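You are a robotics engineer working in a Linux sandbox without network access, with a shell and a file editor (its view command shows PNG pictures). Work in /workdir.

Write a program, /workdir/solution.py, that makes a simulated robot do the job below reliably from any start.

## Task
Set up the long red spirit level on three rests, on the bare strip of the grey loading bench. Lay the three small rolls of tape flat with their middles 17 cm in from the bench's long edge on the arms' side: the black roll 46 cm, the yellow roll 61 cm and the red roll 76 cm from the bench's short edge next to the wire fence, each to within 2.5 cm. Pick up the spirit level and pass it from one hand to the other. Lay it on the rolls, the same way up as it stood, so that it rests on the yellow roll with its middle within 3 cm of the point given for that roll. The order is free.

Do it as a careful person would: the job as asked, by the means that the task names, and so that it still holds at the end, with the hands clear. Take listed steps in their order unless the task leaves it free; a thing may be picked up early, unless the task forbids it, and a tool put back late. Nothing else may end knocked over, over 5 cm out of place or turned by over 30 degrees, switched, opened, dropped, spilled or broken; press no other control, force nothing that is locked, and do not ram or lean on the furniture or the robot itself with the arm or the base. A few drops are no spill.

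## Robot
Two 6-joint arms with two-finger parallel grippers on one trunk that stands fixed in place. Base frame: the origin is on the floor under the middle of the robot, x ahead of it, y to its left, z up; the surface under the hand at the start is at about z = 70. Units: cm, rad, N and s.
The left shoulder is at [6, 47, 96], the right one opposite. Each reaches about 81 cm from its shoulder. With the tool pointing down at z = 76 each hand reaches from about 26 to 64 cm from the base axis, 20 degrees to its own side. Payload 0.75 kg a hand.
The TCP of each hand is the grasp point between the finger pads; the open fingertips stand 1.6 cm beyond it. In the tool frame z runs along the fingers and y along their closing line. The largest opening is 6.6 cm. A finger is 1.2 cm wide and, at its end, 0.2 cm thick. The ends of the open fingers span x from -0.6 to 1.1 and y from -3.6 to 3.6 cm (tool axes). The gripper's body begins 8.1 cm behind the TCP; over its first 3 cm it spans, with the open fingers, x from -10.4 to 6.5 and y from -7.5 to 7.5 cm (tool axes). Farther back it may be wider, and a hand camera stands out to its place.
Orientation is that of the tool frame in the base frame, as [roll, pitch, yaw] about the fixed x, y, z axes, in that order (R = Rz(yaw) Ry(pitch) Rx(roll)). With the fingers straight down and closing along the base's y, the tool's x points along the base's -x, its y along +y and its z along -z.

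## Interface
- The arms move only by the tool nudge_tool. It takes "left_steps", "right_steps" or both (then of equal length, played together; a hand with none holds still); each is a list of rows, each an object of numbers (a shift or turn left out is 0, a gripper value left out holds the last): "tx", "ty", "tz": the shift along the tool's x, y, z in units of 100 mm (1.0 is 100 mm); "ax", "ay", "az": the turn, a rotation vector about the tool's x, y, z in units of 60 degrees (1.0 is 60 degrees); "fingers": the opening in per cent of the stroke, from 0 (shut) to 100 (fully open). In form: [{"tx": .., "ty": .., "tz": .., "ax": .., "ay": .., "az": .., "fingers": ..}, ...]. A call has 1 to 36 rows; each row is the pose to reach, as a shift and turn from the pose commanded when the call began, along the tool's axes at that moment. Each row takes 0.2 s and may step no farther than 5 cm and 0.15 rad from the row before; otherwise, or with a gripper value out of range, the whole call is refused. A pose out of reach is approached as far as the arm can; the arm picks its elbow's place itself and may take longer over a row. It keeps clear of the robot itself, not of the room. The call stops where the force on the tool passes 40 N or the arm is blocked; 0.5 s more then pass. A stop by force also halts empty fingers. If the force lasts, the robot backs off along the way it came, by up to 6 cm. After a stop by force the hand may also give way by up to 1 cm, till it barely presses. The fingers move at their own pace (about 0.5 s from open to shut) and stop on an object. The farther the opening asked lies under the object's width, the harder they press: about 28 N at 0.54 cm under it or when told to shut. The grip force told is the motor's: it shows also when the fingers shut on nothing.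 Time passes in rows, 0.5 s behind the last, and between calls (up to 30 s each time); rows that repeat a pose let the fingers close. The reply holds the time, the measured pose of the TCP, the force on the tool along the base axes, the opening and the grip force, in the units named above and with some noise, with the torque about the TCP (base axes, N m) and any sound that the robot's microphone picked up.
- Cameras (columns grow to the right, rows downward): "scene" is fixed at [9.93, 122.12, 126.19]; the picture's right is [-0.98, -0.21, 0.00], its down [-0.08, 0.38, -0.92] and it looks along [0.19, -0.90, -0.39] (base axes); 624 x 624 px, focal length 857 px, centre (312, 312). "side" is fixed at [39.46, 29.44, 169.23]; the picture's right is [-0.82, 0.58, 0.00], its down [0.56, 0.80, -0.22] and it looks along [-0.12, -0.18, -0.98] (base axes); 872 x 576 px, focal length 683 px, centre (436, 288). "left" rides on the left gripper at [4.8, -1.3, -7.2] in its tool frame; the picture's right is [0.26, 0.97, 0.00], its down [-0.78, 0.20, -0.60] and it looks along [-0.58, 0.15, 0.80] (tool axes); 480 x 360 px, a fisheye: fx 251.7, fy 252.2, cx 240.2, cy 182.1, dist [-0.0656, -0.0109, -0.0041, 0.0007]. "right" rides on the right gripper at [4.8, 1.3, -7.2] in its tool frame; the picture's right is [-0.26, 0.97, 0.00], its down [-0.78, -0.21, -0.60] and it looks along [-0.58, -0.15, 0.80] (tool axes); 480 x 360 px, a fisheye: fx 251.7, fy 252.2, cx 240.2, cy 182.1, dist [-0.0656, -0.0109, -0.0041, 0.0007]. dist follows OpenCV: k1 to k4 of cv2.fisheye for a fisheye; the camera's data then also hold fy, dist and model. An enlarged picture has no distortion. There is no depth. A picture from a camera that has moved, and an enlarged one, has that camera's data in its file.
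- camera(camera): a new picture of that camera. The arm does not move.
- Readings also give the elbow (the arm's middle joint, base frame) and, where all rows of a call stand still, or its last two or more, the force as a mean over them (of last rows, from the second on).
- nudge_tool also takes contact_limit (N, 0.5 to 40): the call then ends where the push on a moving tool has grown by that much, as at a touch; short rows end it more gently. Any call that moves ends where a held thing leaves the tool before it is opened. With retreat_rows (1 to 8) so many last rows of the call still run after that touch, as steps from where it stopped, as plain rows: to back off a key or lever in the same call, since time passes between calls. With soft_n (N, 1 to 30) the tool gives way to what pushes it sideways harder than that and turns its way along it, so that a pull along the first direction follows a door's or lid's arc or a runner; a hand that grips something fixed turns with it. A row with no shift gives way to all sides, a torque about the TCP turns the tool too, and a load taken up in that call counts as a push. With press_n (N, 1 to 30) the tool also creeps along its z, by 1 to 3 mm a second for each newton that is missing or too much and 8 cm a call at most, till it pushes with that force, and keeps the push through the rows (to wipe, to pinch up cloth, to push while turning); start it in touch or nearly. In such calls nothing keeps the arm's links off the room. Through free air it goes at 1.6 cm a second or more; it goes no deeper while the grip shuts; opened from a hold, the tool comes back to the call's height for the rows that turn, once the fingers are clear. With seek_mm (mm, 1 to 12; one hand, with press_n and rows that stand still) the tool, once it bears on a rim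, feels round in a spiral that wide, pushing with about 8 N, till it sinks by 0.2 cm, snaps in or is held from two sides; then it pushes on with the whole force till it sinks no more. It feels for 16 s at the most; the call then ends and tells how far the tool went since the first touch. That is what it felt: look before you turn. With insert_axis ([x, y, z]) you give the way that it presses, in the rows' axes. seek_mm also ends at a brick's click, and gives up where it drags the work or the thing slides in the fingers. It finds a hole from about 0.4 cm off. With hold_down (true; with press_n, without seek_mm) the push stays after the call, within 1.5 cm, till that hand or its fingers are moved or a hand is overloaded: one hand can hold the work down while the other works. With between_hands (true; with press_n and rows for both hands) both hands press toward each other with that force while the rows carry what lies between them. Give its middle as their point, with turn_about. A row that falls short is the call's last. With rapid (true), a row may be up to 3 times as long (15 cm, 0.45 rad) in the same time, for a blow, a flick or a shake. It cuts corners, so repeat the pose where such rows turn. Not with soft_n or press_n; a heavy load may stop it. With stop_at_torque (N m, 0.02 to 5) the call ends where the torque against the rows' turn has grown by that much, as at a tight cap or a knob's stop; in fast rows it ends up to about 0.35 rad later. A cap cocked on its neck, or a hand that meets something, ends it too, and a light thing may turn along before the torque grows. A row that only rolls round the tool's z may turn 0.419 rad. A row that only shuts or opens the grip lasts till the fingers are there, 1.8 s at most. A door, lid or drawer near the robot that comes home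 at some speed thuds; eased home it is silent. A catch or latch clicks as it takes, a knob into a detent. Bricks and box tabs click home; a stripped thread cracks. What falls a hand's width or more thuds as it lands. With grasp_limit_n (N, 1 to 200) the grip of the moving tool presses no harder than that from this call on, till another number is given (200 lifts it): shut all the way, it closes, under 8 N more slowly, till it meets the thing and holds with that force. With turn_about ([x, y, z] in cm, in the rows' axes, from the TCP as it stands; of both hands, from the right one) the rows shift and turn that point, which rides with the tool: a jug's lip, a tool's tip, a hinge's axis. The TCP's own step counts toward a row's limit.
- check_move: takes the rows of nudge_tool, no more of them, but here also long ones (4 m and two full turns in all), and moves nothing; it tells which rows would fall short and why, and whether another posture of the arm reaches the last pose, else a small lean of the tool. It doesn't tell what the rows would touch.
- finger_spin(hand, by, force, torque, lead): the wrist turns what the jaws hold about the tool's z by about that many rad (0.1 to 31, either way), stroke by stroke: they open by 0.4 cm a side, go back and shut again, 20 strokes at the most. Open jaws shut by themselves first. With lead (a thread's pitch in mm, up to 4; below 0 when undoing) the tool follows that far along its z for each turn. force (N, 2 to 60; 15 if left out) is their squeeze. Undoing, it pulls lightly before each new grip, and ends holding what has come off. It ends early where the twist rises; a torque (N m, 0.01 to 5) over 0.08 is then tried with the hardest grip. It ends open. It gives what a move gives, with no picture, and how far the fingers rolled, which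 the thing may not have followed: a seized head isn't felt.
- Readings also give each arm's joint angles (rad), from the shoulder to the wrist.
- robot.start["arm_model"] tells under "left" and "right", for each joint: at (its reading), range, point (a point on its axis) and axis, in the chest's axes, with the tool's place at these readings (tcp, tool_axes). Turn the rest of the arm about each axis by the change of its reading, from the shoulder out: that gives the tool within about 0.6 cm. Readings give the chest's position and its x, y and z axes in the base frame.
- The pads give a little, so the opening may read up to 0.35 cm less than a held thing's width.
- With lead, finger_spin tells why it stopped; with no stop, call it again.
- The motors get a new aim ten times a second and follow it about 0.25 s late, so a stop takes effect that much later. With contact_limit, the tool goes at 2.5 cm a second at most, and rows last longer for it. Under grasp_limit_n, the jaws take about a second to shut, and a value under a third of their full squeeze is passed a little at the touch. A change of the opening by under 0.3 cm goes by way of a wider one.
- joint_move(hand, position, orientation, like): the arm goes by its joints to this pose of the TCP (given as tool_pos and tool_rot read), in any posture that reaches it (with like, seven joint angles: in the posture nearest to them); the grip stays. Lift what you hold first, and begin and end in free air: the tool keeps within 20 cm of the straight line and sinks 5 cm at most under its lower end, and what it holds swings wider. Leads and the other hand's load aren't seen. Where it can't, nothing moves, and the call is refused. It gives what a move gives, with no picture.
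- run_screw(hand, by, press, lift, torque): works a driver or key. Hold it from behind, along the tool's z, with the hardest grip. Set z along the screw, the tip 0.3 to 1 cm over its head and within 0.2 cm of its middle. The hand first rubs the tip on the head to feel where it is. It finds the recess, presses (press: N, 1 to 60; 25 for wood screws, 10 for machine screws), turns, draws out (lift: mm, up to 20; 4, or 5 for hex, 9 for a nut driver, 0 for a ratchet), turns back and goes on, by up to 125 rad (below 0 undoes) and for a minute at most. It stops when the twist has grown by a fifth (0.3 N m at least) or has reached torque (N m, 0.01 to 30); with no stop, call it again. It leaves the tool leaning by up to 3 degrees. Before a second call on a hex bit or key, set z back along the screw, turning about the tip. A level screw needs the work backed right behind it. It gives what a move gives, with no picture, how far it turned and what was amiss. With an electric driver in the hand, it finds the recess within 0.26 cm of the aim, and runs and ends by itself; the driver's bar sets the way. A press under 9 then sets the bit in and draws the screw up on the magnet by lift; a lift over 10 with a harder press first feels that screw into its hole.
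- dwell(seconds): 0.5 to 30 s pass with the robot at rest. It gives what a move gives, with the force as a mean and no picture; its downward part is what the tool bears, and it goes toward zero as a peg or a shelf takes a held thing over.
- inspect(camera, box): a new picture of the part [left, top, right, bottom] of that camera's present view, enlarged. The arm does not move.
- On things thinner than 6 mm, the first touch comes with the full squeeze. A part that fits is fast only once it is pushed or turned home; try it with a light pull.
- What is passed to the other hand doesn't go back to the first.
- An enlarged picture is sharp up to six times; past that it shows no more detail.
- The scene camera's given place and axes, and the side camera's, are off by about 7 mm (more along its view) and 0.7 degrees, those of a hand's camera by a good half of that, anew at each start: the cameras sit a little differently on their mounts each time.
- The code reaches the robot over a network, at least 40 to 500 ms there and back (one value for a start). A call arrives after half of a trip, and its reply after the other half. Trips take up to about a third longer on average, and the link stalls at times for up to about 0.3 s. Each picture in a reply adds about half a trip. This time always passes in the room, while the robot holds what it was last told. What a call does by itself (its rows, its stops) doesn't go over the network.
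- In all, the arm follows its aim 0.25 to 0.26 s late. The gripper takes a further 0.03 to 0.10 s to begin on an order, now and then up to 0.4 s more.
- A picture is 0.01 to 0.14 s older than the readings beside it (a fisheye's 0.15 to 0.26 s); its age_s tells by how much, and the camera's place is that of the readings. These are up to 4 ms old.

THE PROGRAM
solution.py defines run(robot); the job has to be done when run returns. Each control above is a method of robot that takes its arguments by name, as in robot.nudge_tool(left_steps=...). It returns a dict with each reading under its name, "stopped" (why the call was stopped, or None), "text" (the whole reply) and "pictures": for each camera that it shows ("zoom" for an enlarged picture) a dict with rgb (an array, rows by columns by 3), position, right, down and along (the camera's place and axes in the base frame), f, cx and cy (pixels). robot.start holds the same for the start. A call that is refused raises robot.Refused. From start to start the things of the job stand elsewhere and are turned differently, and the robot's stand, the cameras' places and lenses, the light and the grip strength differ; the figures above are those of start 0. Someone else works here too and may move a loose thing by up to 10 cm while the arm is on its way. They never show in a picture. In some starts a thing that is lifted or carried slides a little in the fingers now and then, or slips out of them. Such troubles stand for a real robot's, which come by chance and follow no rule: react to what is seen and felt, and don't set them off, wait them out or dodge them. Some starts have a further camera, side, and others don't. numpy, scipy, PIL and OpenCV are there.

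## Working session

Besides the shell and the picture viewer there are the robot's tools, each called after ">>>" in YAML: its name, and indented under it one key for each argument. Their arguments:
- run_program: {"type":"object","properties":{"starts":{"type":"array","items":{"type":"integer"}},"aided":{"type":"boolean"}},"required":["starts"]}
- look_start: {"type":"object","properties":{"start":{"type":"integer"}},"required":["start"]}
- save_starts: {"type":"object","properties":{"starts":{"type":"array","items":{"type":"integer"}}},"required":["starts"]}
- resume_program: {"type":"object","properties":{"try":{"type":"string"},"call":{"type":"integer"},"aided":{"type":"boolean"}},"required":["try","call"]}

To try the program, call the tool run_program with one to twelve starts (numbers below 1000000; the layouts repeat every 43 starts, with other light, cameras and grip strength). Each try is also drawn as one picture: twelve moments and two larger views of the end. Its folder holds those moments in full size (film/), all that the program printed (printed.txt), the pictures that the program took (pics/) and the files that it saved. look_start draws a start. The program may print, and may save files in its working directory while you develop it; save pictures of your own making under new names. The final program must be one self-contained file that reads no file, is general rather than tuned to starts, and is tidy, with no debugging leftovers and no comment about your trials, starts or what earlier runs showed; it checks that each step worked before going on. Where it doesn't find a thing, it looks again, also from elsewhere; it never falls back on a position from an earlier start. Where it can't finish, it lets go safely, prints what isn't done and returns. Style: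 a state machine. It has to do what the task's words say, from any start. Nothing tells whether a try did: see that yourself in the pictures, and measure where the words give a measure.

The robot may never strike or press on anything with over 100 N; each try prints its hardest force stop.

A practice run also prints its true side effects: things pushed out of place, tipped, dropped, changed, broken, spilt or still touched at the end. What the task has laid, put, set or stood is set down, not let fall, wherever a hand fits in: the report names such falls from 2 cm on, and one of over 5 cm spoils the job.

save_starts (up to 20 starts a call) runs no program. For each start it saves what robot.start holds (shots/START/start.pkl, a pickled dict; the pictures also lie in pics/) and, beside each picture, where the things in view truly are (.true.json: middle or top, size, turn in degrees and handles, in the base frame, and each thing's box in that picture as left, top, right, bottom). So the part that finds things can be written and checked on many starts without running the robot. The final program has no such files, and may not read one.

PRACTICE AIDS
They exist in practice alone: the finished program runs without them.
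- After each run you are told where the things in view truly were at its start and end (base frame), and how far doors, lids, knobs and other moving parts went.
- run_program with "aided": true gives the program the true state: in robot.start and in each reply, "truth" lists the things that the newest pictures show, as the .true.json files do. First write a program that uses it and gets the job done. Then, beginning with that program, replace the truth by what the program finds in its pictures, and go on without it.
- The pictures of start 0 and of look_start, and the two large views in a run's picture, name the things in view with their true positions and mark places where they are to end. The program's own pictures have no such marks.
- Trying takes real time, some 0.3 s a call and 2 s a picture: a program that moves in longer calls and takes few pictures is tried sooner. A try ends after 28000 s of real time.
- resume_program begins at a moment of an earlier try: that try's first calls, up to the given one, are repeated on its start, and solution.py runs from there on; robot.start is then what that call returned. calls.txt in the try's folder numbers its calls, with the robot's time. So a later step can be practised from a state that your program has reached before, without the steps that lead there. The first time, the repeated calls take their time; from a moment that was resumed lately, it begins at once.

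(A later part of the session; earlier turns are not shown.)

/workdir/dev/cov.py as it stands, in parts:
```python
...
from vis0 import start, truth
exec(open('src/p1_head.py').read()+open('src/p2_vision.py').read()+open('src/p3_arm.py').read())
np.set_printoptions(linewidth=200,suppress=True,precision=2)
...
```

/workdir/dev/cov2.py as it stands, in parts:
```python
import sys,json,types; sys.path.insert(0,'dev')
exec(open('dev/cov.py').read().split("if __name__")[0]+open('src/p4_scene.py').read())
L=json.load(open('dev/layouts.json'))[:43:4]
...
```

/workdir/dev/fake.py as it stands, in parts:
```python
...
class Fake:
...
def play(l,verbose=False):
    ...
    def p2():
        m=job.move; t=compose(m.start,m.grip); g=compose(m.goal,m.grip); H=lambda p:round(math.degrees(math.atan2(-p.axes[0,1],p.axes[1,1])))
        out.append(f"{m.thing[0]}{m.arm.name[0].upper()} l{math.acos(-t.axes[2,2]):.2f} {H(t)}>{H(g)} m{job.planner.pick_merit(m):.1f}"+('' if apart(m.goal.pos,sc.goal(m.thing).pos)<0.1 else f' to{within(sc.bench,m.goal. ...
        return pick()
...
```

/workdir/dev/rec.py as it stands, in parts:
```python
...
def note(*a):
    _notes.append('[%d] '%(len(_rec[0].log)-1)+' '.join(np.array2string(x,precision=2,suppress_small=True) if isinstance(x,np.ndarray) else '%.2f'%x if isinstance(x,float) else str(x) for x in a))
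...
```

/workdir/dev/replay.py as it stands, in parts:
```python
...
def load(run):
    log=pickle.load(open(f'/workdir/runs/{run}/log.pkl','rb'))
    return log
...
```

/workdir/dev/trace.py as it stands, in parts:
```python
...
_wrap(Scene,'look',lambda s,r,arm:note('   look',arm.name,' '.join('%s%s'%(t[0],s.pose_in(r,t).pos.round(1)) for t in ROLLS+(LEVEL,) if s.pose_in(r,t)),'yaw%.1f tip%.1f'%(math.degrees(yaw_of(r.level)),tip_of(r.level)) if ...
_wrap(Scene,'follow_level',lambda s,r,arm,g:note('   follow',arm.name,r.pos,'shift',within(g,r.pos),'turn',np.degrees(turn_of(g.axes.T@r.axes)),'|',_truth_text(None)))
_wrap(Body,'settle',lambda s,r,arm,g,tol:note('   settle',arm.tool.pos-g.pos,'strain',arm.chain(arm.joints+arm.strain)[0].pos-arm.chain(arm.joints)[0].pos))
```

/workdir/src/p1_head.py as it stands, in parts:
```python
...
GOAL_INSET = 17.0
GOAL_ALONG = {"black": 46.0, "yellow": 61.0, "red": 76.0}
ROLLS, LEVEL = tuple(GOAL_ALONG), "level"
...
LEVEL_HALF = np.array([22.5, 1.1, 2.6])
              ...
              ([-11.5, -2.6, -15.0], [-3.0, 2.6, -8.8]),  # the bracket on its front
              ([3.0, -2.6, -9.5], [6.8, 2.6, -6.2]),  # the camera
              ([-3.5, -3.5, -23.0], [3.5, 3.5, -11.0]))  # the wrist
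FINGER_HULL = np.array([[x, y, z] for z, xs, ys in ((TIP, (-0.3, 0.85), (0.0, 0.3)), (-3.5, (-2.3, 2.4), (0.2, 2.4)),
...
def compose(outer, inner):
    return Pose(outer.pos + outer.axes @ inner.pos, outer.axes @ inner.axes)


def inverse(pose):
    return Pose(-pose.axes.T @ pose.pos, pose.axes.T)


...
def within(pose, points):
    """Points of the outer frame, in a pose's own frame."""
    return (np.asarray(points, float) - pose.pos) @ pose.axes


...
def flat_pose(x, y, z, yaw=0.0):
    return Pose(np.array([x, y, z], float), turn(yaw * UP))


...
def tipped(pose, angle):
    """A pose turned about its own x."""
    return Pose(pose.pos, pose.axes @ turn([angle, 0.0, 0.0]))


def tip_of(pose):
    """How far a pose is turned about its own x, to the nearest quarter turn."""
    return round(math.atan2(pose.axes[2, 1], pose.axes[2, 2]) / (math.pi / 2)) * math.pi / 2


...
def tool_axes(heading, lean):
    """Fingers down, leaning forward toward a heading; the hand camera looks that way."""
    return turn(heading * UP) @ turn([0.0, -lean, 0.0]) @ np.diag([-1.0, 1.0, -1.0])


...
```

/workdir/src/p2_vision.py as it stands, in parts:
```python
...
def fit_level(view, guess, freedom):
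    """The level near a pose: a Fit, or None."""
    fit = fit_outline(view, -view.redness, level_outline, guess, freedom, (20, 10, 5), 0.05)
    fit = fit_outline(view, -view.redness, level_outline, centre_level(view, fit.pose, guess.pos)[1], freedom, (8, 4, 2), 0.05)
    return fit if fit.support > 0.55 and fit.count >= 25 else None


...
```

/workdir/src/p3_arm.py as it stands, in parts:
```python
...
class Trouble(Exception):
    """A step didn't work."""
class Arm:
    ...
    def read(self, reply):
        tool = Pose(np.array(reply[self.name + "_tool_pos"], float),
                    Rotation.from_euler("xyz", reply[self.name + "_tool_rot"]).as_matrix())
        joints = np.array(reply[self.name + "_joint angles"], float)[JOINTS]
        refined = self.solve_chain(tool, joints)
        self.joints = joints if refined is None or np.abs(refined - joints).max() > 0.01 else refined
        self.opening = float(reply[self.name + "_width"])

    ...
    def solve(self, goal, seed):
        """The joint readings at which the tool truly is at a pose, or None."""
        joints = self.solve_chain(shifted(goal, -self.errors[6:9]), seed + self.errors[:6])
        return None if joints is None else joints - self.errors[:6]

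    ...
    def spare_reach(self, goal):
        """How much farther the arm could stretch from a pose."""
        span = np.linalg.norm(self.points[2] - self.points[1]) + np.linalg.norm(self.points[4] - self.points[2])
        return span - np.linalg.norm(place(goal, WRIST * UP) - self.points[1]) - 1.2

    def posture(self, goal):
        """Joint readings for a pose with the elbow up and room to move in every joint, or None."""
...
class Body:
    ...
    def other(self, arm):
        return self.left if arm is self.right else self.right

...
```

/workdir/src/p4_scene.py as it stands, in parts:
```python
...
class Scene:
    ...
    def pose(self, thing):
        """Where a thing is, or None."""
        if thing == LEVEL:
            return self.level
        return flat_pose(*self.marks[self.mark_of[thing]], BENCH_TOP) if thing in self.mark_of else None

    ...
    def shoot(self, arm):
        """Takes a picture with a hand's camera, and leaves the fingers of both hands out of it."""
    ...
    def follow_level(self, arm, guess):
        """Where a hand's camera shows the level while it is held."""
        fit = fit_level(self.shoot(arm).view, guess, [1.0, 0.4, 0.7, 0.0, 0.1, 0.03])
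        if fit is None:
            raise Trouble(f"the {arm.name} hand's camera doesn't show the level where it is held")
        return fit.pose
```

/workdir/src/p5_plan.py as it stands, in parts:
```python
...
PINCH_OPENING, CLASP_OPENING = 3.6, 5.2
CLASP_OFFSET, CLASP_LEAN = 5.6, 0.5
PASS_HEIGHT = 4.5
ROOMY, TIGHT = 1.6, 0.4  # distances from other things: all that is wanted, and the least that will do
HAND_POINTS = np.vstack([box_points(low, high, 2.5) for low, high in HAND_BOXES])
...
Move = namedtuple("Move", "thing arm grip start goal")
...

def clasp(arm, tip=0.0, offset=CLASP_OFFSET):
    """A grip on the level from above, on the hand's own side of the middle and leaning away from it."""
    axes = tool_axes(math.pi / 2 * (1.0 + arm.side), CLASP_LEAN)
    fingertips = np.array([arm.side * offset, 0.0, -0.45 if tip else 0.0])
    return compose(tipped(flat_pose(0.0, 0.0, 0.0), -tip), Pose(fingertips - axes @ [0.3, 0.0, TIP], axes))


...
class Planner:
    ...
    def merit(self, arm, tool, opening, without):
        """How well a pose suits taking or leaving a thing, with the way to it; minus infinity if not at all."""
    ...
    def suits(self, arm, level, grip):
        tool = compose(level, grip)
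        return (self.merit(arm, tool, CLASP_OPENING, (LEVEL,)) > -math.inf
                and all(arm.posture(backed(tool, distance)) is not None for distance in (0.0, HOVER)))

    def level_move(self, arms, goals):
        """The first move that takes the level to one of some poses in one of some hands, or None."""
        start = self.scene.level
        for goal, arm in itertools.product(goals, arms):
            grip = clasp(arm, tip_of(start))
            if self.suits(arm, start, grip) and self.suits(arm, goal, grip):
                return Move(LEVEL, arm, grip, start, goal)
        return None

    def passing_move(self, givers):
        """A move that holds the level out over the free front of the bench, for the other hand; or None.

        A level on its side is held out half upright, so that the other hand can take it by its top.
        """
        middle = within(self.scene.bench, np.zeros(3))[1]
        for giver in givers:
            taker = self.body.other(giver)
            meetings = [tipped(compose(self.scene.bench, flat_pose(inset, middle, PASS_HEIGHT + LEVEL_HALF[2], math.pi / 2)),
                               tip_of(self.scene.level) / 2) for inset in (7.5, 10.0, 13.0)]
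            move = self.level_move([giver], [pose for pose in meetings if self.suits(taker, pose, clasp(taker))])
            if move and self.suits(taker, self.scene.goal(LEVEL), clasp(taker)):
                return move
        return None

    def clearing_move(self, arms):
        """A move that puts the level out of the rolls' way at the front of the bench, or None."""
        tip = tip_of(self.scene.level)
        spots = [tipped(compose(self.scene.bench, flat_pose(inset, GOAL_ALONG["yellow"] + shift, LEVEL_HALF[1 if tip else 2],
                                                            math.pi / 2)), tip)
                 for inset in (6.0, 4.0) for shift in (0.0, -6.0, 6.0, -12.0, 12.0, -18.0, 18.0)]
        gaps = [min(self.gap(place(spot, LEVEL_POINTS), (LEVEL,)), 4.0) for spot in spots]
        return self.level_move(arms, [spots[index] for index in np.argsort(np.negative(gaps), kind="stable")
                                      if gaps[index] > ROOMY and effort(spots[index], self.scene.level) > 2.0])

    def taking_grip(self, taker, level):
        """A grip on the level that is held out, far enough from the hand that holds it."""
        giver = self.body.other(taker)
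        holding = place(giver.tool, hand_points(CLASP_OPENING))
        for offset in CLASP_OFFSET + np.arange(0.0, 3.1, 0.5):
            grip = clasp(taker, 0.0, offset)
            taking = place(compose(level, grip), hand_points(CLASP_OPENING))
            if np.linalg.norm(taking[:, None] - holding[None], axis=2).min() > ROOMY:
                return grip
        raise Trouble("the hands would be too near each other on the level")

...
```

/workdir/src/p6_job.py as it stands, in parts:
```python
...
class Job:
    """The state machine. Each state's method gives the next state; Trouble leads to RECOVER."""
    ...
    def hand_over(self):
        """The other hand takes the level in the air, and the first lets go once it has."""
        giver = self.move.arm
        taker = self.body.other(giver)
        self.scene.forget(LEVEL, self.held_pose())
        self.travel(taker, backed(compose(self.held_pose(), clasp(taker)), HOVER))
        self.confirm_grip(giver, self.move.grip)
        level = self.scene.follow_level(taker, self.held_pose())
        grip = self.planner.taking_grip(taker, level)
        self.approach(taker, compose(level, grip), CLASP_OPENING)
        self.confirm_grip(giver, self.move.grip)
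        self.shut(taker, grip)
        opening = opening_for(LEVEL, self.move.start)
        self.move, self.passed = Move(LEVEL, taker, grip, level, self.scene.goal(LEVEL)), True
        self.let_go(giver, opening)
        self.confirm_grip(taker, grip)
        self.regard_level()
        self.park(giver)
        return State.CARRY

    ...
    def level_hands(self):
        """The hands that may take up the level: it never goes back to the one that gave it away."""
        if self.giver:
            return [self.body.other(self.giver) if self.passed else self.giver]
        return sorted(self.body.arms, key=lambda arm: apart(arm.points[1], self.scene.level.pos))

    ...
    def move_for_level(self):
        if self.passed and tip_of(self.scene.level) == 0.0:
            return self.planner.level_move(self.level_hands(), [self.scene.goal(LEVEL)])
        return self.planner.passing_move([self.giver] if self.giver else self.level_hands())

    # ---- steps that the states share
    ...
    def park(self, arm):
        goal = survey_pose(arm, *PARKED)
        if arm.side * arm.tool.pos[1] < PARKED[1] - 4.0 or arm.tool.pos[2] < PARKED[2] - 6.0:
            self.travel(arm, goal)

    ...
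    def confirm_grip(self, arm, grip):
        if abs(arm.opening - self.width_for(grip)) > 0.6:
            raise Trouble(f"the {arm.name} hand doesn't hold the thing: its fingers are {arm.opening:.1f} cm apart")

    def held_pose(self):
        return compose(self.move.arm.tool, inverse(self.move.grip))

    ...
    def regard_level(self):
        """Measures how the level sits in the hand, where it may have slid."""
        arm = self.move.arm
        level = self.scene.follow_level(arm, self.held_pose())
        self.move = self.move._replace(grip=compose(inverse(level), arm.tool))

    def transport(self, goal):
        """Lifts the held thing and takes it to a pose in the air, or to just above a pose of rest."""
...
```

```bash
cd /workdir && cp -r src src_v1 && python - <<'E'
import re
def sub(f,a,b,n=1):
    s=open(f).read(); assert s.count(a)>=1,(f,a); open(f,'w').write(s.replace(a,b) if n==0 else s.replace(a,b,n))
sub('src/p1_head.py','''              ([3.0, -2.6, -9.5], [6.8, 2.6, -6.2]),  # the camera
''','''              ([3.0, -2.6, -9.5], [6.8, 2.6, -7.6]),  # the camera
              ([3.5, -2.6, -7.6], [5.8, 2.6, -6.2]),  # its lens
''')
sub('src/p5_plan.py','''CLASP_OFFSET, CLASP_LEAN = 5.6, 0.5
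PASS_HEIGHT = 4.5
''','''CLASP_OFFSET, CLASP_LEAN = 2.7, 0.48  # farther from its middle, the level's weight would turn it in the fingers
PASS_HEIGHT = 4.5
''')
sub('src/p5_plan.py','''def clasp(arm, tip=0.0, offset=CLASP_OFFSET):
    """A grip on the level from above, on the hand's own side of the middle and leaning away from it."""
    axes = tool_axes(math.pi / 2 * (1.0 + arm.side), CLASP_LEAN)
    fingertips = np.array([arm.side * offset, 0.0, -0.45 if tip else 0.0])
''','''def clasp(arm, tip=0.0, extra=0.0, lean=CLASP_LEAN):
    """A grip on the level from above, beside its vial. The hand leans to its own side and looks down on the vial."""
    axes = tool_axes(math.pi / 2 * (1.0 - arm.side), -lean)
    fingertips = np.array([arm.side * (CLASP_OFFSET + extra + 0.5 * bool(tip)), 0.0, -0.45])
''')
s=open('src/p5_plan.py').read()
a=s.index('    def level_move('); b=s.index('    def clearing_move(')
s=s[:a]+'''    def level_move(self, arms, goals):
        """The first move that takes the level to one of some poses in one of some hands, or None."""
        start = self.scene.level
        for (extra, lean), arm in itertools.product(((0.0, CLASP_LEAN), (0.8, CLASP_LEAN), (0.0, 0.35)), arms):
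            grip = clasp(arm, tip_of(start), extra, lean)
            goal = self.suits(arm, start, grip) and next((goal for goal in goals if self.suits(arm, goal, grip)), None)
            if goal:
                return Move(LEVEL, arm, grip, start, goal)
        return None

    def laying_goal(self, arm, grip):
        """The level's place on the rolls, a little to a hand's side if that wouldn't reach otherwise; or None."""
        goals = [compose(self.scene.goal(LEVEL), flat_pose(arm.side * shift, 0.0, 0.0)) for shift in (0.0, 0.6, 1.2)]
        return next((goal for goal in goals if self.suits(arm, goal, grip)), None)

    def passing_move(self, givers):
        """A move that holds the level out for the other hand, if possible just over the rolls; or None.

        A level on its side is held out half upright, so that the other hand can take it by its top.
        """
        alongs = np.linspace(GOAL_ALONG["yellow"], within(self.scene.bench, np.zeros(3))[1], 3)
        meetings = [tipped(compose(self.scene.bench, flat_pose(inset, along, PASS_HEIGHT + LEVEL_HALF[2], math.pi / 2)),
                           tip_of(self.scene.level) / 2) for inset in (GOAL_INSET, 9.0, 6.0, 3.0) for along in alongs]
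        for giver in givers:
            taker = self.body.other(giver)
            move = self.level_move([giver], [pose for pose in meetings if self.suits(taker, pose, clasp(taker))])
            if move and self.laying_goal(taker, clasp(taker)):
                return move
        return None

'''+s[b:]
s=s.replace('''        for offset in CLASP_OFFSET + np.arange(0.0, 3.1, 0.5):
            grip = clasp(taker, 0.0, offset)
''','''        for extra in np.arange(0.0, 2.6, 0.25):
            grip = clasp(taker, 0.0, extra)
''')
open('src/p5_plan.py','w').write(s)

sub('src/p4_scene.py','''        """Where a hand's camera shows the level while it is held."""
        fit = fit_level(self.shoot(arm).view, guess, [1.0, 0.4, 0.7, 0.0, 0.1, 0.03])
        if fit is None:
            raise Trouble(f"the {arm.name} hand's camera doesn't show the level where it is held")
        return fit.pose''','''        """Where a hand's camera shows the level while it is held; None if not near the guess."""
        fit = fit_level(self.shoot(arm).view, guess, [1.0, 0.4, 0.7, 0.0, 0.1, 0.03])
        return fit.pose if fit and np.linalg.norm(fit.pose.pos - guess.pos) < 3.0 else None''')
sub('src/p6_job.py','''        level = self.scene.follow_level(taker, self.held_pose())
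        grip = self.planner.taking_grip(taker, level)
''','''        level = self.scene.follow_level(taker, self.held_pose())
        if level is None:
            raise Trouble(f"the {taker.name} hand's camera doesn't show the level where it is held out")
        grip = self.planner.taking_grip(taker, level)
        goal = self.planner.laying_goal(taker, grip) or self.scene.goal(LEVEL)
''')
sub('src/p6_job.py','Move(LEVEL, taker, grip, level, self.scene.goal(LEVEL)), True','Move(LEVEL, taker, grip, level, goal), True')
sub('src/p6_job.py','''        self.confirm_grip(taker, grip)
        self.regard_level()
        self.park(giver)
''','''        self.confirm_grip(taker, grip)
        self.park(giver)
        self.regard_level()
''')
sub('src/p6_job.py','''        level = self.scene.follow_level(arm, self.held_pose())
        self.move = self.move._replace(grip=compose(inverse(level), arm.tool))
''','''        level = self.scene.follow_level(arm, self.held_pose())
        if level:
            self.move = self.move._replace(grip=compose(inverse(level), arm.tool))
''')
sub('src/p6_job.py','''        if self.passed and tip_of(self.scene.level) == 0.0:
            return self.planner.level_move(self.level_hands(), [self.scene.goal(LEVEL)])
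        return self.planner.passing_move([self.giver] if self.giver else self.level_hands())
''','''        if not self.passed:
            return self.planner.passing_move(self.level_hands())
        taker, = self.level_hands()
        goal = self.planner.laying_goal(taker, clasp(taker))
        return self.planner.level_move([taker], [goal]) if goal and tip_of(self.scene.level) == 0.0 else None
''')
sub('dev/trace.py',"note('   follow',arm.name,r.pos,","note('   follow',arm.name,'FAILED') if r is None else note('   follow',arm.name,r.pos,")
sub('dev/fake.py',"f' to{within(sc.bench,m.goal.pos)}'))","f' to{within(sc.bench,m.goal.pos)}')+(f' off{m.grip.pos[0]:.1f} q6 {m.arm.posture(t)[5]:.2f} q5 {m.arm.posture(t)[4]:.2f}' if m.thing==LEVEL else ''))")
E
python dev/fake.py 2>&1 | sed 's/ m6.6//g' | cut -c1-250
```

```text
0 bR l0.10 35>42 | yL l0.25 -34>-46 | rL l0.10 70>-33 m6.4 | lR l0.48 -90>-90 off-3.7 q6 1.74 q5 0.53 | OK t186 c70 p22 cpu3.2 q5 0.30 dq 0.18 short 0
1 bR l0.10 47>42 | rL l0.10 -21>-42 | yR l0.10 55>30 | lR l0.35 -90>-90 off-3.5 q6 2.03 q5 0.34 | OK t183 c70 p22 cpu3.6 q5 0.33 dq 0.19 short 0
2 bR l0.10 16>35 | rL l0.10 -32>-35 | yL l0.55 -50>-34 | lR l0.48 -90>-90 off-3.7 q6 1.64 q5 0.46 | OK t180 c70 p22 cpu3.4 q5 0.43 dq 0.21 short 0
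3 bR l0.10 29>42 | rL l0.10 -28>-33 | yL l0.10 -52>-23 | lL l0.48 90>90 off3.7 q6 0.78 q5 0.41 | OK t180 c69 p22 cpu3.5 q5 0.41 dq 0.22 short 0
4 bR l0.10 39>42 | yL l0.10 -29>-23 | rL l0.10 -6>-33 m5.8 | lR l0.48 -90>-90 off-3.7 q6 1.57 q5 0.43 | OK t181 c70 p22 cpu3.5 q5 0.42 dq 0.20 short 0
5 bR l0.10 29>35 | rL l0.10 -23>-35 | yL l0.55 -76>-46 | lR l0.48 -90>-90 off-3.7 q6 1.37 q5 0.46 | OK t182 c70 p22 cpu3.3 q5 0.44 dq 0.21 short 0
6 rL l0.10 -13>-30 | bR l0.10 35>62 | yL l0.35 -41>-42 | lR l0.48 -90>-90 to[17.  56.   7.1] off-3.7 q6 1.44 q5 0.45 | OK t185 c71 p22 cpu3.2 q5 0.45 dq 0.22 short 0
7 rL l0.10 -20>-35 | yR l0.55 26>57 | bR l0.10 27>35 | lL l0.48 90>90 off3.7 q6 1.71 q5 0.50 | OK t182 c70 p22 cpu2.4 q5 0.31 dq 0.21 short 0
8 yR l0.10 48>75 | bR l0.25 32>42 | rL l0.35 -28>-30 | lR l0.48 -90>-90 off-3.7 q6 1.55 q5 0.31 | OK t180 c70 p22 cpu3.4 q5 0.30 dq 0.17 short 0
9 rL l0.10 -37>-42 | yR l0.10 28>69 | bR l0.10 -33>33 | lR l0.48 -90>-90 off-3.7 q6 1.47 q5 0.35 | OK t183 c69 p22 cpu2.4 q5 0.35 dq 0.22 short 0
10 rL l0.10 -35>-35 | yR l0.55 15>57 | bR l0.10 35>35 | lL l0.48 90>90 off3.7 q6 1.67 q5 0.46 | OK t182 c70 p22 cpu2.5 q5 0.39 dq 0.21 short 0
11 bR l0.10 27>38 | rL l0.10 -31>-38 | yL l0.35 -45>-49 | lR l0.48 -90>-90 off-3.7 q6 1.47 q5 0.40 | OK t180 c70 p22 cpu2.6 q5 0.36 dq 0.18 short 0
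12 rL l0.10 -26>-16 | yR l0.35 48>42 | bR l0.10 12>30 | lL l0.48 90>90 to[17.  66.   7.1] off3.7 q6 2.10 q5 0.67 | OK t183 c70 p22 cpu2.4 q5 0.42 dq 0.21 short 0
13 bR l0.10 23>42 | rL l0.10 -31>-33 | yR l0.45 45>54 to[14. 61.  0.] | yL l0.10 -48>-23 | lL l0.48 90>90 off3.7 q6 1.44 q5 0.42 | OK t212 c83 p24 cpu3.7 q5 0.41 dq 0.22 short 0
14 rL l0.10 -47>-42 | yR l0.10 50>23 | bR l0.35 80>33 | lR l0.48 -90>-90 off-3.7 q6 1.40 q5 0.39 | OK t182 c69 p22 cpu2.9 q5 0.30 dq 0.34 short 0
15 bR l0.10 41>38 | rL l0.10 -30>-38 | yR l0.35 61>49 | lL l0.48 90>90 off3.7 q6 1.26 q5 0.39 | OK t184 c71 p22 cpu2.7 q5 0.39 dq 0.18 short 0
16 rL l0.10 -46>-42 | yR l0.10 43>75 | bR l0.10 20>42 | lL l0.48 90>90 off3.7 q6 1.49 q5 0.33 | OK t182 c70 p22 cpu2.2 q5 0.32 dq 0.23 short 0
17 bR l0.10 24>38 | rL l0.10 -31>-38 | yR l0.35 69>49 | lR l0.48 -90>-90 off-3.7 q6 1.29 q5 0.39 | OK t183 c70 p22 cpu3.0 q5 0.38 dq 0.18 short 0
18 bR l0.10 36>38 | rL l0.10 -20>-38 | yL l0.35 -47>-49 | lL l0.48 90>90 off3.7 q6 1.43 q5 0.39 | OK t177 c69 p22 cpu3.1 q5 0.39 dq 0.18 short 0
19 rL l0.10 -31>-42 | bR l0.10 38>42 | yR l0.10 32>75 m6.5 | lR l0.48 -90>-90 off-3.7 q6 1.68 q5 0.34 | OK t180 c69 p22 cpu2.9 q5 0.34 dq 0.27 short 0
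20 bR l0.10 27>38 | rL l0.25 -27>-38 | yR l0.35 64>49 | lR l0.48 -90>-90 off-3.7 q6 1.51 q5 0.42 | OK t181 c70 p22 cpu3.4 q5 0.42 dq 0.18 short 0
21 rL l0.10 -11>-30 | yR l0.55 79>49 to[14. 58.  0.] | bR l0.10 32>16 | yL l0.35 -46>-42 | lR l0.48 -90>-90 to[17.  56.   7.1] off-3.7 q6 1.85 q5 0.54 | OK t212 c83 p24 cpu4.4 q5 0.43 dq 0.21 short 0
22 bR l0.10 33>42 | rL l0.10 -32>-33 | yL l0.10 -52>-23 | lR l0.48 -90>-90 off-3.7 q6 1.48 q5 0.40 | OK t181 c70 p22 cpu3.1 q5 0.34 dq 0.22 short 0
23 rL l0.10 -30>-33 | yR l0.45 66>54 to[14. 61.  0.] | bR l0.10 30>42 | yL l0.10 -48>-23 | lL l0.48 90>90 off3.7 q6 1.44 q5 0.43 | OK t209 c82 p24 cpu3.7 q5 0.36 dq 0.22 short 0
24 bR l0.10 16>57 | rL l0.10 -64>-37 | yL l0.25 -54>-49 | lL l0.48 90>90 off3.7 q6 0.90 q5 0.32 | OK t181 c69 p22 cpu3.3 q5 0.30 dq 0.19 short 0
25 rL l0.25 -32>-30 | yR l0.55 41>49 to[14. 58.  0.] | bR l0.10 36>62 | yL l0.35 -46>-42 | No hand can make the next move. | Not done: the level is not in its place; the level has not been passed t147 c57 p20 cpu3.0 q5 0.37 dq 0.22 short 0
26 bR l0.10 29>35 | rL l0.10 -40>-35 | yR l0.55 41>57 | lL l0.48 90>90 off3.7 q6 1.64 q5 0.51 | OK t185 c71 p22 cpu2.6 q5 0.36 dq 0.21 short 0
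27 bR l0.10 48>46 | yL l0.10 -58>-49 | rL l0.10 -32>-37 | lL l0.48 90>90 off3.7 q6 1.09 q5 0.31 | OK t180 c69 p22 cpu3.4 q5 0.31 dq 0.19 short 0
28 bR l0.10 14>30 | rL l0.10 -34>-62 | yR l0.35 74>42 | lift3.6 | lL l0.48 90>90 to[17.  66.   7.1] off3.7 q6 1.91 q5 0.52 | OK t190 c71 p22 cpu2.8 q5 0.43 dq 0.22 short 0
29 rL l0.10 -27>-37 | yR l0.35 44>67 | bR l0.25 21>46 | lL l0.48 90>90 off3.7 q6 0.89 q5 0.34 | OK t183 c70 p22 cpu2.4 q5 0.33 dq 0.19 short 0
30 bR l0.10 18>30 | rL l0.10 -18>-16 | yR l0.35 36>42 | lL l0.48 90>90 to[17.  66.   7.1] off3.7 q6 1.84 q5 0.50 | OK t187 c71 p22 cpu2.7 q5 0.50 dq 0.21 short 0
31 bR l0.10 15>30 | rL l0.10 -23>-62 | yR l0.35 37>42 | lL l0.48 90>90 to[17.  66.   7.1] off3.7 q6 2.16 q5 0.65 | OK t187 c71 p22 cpu2.5 q5 0.48 dq 0.22 short 0
32 bR l0.10 35>38 | rL l0.10 -28>-38 | yR l0.35 36>49 | lL l0.48 90>90 off3.7 q6 1.28 q5 0.39 | OK t186 c71 p22 cpu2.8 q5 0.39 dq 0.18 short 0
33 rL l0.10 -49>-42 | yR l0.10 48>75 | bR l0.10 26>42 | lL l0.35 90>90 off3.5 q6 1.89 q5 0.32 | OK t183 c70 p22 cpu2.6 q5 0.31 dq 0.23 short 0
34 bR l0.10 33>42 | rL l0.10 -26>-42 | yR l0.10 53>30 | lL l0.48 90>90 off3.7 q6 2.21 q5 0.38 | OK t185 c71 p22 cpu3.5 q5 0.38 dq 0.22 short 0
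35 bR l0.10 36>38 | rL l0.10 -34>-38 | yR l0.35 115>49 m6.5 | lR l0.48 -90>-90 off-3.7 q6 1.31 q5 0.36 | OK t186 c70 p22 cpu2.8 q5 0.36 dq 0.18 short 0
36 rL l0.10 -43>-38 | yR l0.35 42>49 | bR l0.10 33>38 | lR l0.48 -90>-90 off-3.7 q6 1.18 q5 0.38 | OK t178 c69 p22 cpu2.4 q5 0.38 dq 0.18 short 0
37 rL l0.10 -25>-35 | yR l0.55 84>34 | bR l0.10 27>35 | lR l0.48 -90>-90 off-3.7 q6 1.71 q5 0.55 | OK t181 c69 p22 cpu2.6 q5 0.45 dq 0.21 short 0
38 bR l0.10 36>42 | rL l0.10 -26>-42 | yL l0.10 -54>-30 | lL l0.48 90>90 off3.7 q6 1.26 q5 0.31 | OK t176 c69 p22 cpu3.5 q5 0.30 dq 0.17 short 0
39 yR l0.10 40>49 | bR l0.10 25>37 | rL l0.10 -31>-46 | lR l0.48 -90>-90 off-3.7 q6 1.71 q5 0.38 | OK t181 c70 p22 cpu2.8 q5 0.30 dq 0.20 short 0
40 yR l0.10 44>49 | rL l0.10 -35>-46 | bR l0.25 35>37 m6.1 | lR l0.48 -90>-90 off-3.7 q6 0.51 q5 0.39 | OK t185 c70 p22 cpu3.2 q5 0.36 dq 0.19 short 0
41 rL l0.10 -34>-42 | yR l0.10 34>23 | bR l0.10 7>33 | lR l0.48 -90>-90 m6.2 off-3.7 q6 1.30 q5 0.52 | OK t181 c69 p22 cpu2.4 q5 0.38 dq 0.22 short 0
42 bR l0.10 23>38 | rL l0.10 -26>-38 | yR l0.35 43>49 | lL l0.48 90>90 off3.7 q6 1.59 q5 0.39 | OK t185 c71 p22 cpu2.8 q5 0.39 dq 0.18 short 0
```

```bash
cd /workdir && python - <<'E'
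import json
L=json.load(open('dev/layouts.json'))
for l in L[:43]: print(l['s'],'edge',l['xc']-14.5,'yc',l['yc'],'level',l['level'][:2],l['yaw'],end=' ; ' if l['s']%2==0 else '\n')
E
cat > /tmp/t.py <<'E'
import sys; sys.argv=['x']
exec(open('dev/fake.py').read().split("if __name__")[0])
l=L[25]; f=Fake(l); job=Job(f); sc=job.scene; pl=job.planner
sc.bench=flat_pose(l['xc']-14.5,l['yc']-61,70); sc.marks=[sc.goal(c).pos[:2] for c in ROLLS]; sc.mark_of={c:i for i,c in enumerate(ROLLS)}; sc.level=f.th[LEVEL]
for arm in job.body.arms:
  for name,p in (('start',sc.level),('goal',sc.goal(LEVEL))):
    for extra,lean in ((0,.48),(0.8,.48),(0,.35),(0,.55)):
        t=compose(p,clasp(arm,0,extra,lean)); q=arm.solve(t,arm.zero)
        print(arm.name,name,extra,lean,'spare %.1f'%arm.spare_reach(t),None if q is None else q.round(2).tolist(),pl.merit(arm,t,5.2,(LEVEL,)))
E
python /tmp/t.py
```

```text
0 edge 30.0 yc 5.0 level [39.6, -2.3] 90.0 ; 1 edge 25.0 yc 0.0 level [27.0, -4.3] 90.0
2 edge 35.0 yc 0.0 level [36.5, -3.6] 90.0 ; 3 edge 30.0 yc 5.0 level [31.2, 18.8] 90.0
4 edge 30.0 yc 5.0 level [35.1, -4.6] 90.0 ; 5 edge 35.0 yc 0.0 level [37.5, -10.2] 90.0
6 edge 35.0 yc 5.0 level [36.7, -8.1] 90.0 ; 7 edge 35.0 yc 0.0 level [38.1, 2.5] 90.0
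8 edge 25.0 yc 0.0 level [27.9, -2.4] 90.0 ; 9 edge 30.0 yc -5.0 level [31.0, -4.8] 90.0
10 edge 35.0 yc 0.0 level [36.5, 2.9] 90.0 ; 11 edge 30.0 yc 0.0 level [34.0, -6.2] 90.0
12 edge 35.0 yc -5.0 level [40.1, -7.0] 90.0 ; 13 edge 30.0 yc 5.0 level [34.7, 6.9] 90.0
14 edge 30.0 yc -5.0 level [33.1, -6.9] 90.0 ; 15 edge 30.0 yc 0.0 level [33.4, 9.8] 90.0
16 edge 25.0 yc 0.0 level [29.4, 3.8] 90.0 ; 17 edge 30.0 yc 0.0 level [33.1, -9.1] 90.0
18 edge 30.0 yc 0.0 level [33.5, 6.7] 90.0 ; 19 edge 25.0 yc 0.0 level [29.5, -1.0] 90.0
20 edge 30.0 yc 0.0 level [35.1, -5.8] 90.0 ; 21 edge 35.0 yc 5.0 level [38.7, 0.7] 90.0
22 edge 30.0 yc 5.0 level [33.8, -5.8] 90.0 ; 23 edge 30.0 yc 5.0 level [35.8, 7.5] 90.0
24 edge 25.0 yc 5.0 level [27.2, 11.6] 90.0 ; 25 edge 35.0 yc 5.0 level [38.5, 15.0] 90.0
26 edge 35.0 yc 0.0 level [39.1, 4.6] 90.0 ; 27 edge 25.0 yc 5.0 level [27.8, 9.0] 90.0
28 edge 35.0 yc -5.0 level [37.1, -2.3] 90.0 ; 29 edge 25.0 yc 5.0 level [28.1, 12.6] 90.0
30 edge 35.0 yc -5.0 level [37.1, -0.6] 90.0 ; 31 edge 35.0 yc -5.0 level [38.2, -8.4] 90.0
32 edge 30.0 yc 0.0 level [33.4, 9.5] 90.0 ; 33 edge 25.0 yc 0.0 level [27.2, 6.8] 90.0
34 edge 25.0 yc 0.0 level [25.9, -7.9] 90.0 ; 35 edge 30.0 yc 0.0 level [31.7, -7.7] 90.0
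36 edge 30.0 yc 0.0 level [32.3, -10.6] 90.0 ; 37 edge 35.0 yc 0.0 level [40.7, -3.4] 90.0
38 edge 25.0 yc 0.0 level [28.0, 6.5] 90.0 ; 39 edge 25.0 yc -5.0 level [31.4, -0.9] 90.0
40 edge 25.0 yc -5.0 level [26.4, -19.0] 90.0 ; 41 edge 30.0 yc -5.0 level [40.0, -13.7] 90.0
42 edge 30.0 yc 0.0 level [33.1, 3.5] 90.0 ; left start 0 0.48 spare 21.4 [0.53, 0.62, 1.98, 1.01, 0.49, 1.21] 6.6000000000000005
left start 0.8 0.48 spare 21.8 [0.51, 0.62, 2.0, 1.01, 0.49, 1.18] 6.6000000000000005
left start 0 0.35 spare 20.2 [0.59, 0.61, 1.93, 0.66, 0.49, 1.59] 6.6000000000000005
left start 0 0.55 spare 21.9 [0.5, 0.63, 2.0, 1.18, 0.52, 1.02] 6.6000000000000005
left goal 0 0.48 spare 4.9 [0.56, 0.98, 1.1, 0.54, 0.86, 1.82] 6.6000000000000005
left goal 0.8 0.48 spare 5.3 [0.55, 0.97, 1.13, 0.55, 0.86, 1.79] 6.6000000000000005
left goal 0 0.35 spare 3.6 [0.6, 1.01, 0.99, 0.35, 0.96, 1.99] 6.6000000000000005
left goal 0 0.55 spare 5.5 [0.54, 0.97, 1.15, 0.65, 0.83, 1.71] 6.6000000000000005
right start 0 0.48 spare 0.3 None 6.067270310211203
right start 0.8 0.48 spare 1.0 [0.98, 1.19, 0.74, 0.35, 0.84, 2.36] 6.199878853677552
right start 0 0.35 spare -1.7 None -inf
right start 0 0.55 spare 1.3 [0.97, 1.18, 0.78, 0.44, 0.76, 2.29] 6.269572062505109
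right goal 0 0.48 spare -1.0 None -inf
right goal 0.8 0.48 spare -0.5 None -inf
right goal 0 0.35 spare -2.7 None -inf
right goal 0 0.55 spare -0.2 None -inf
```

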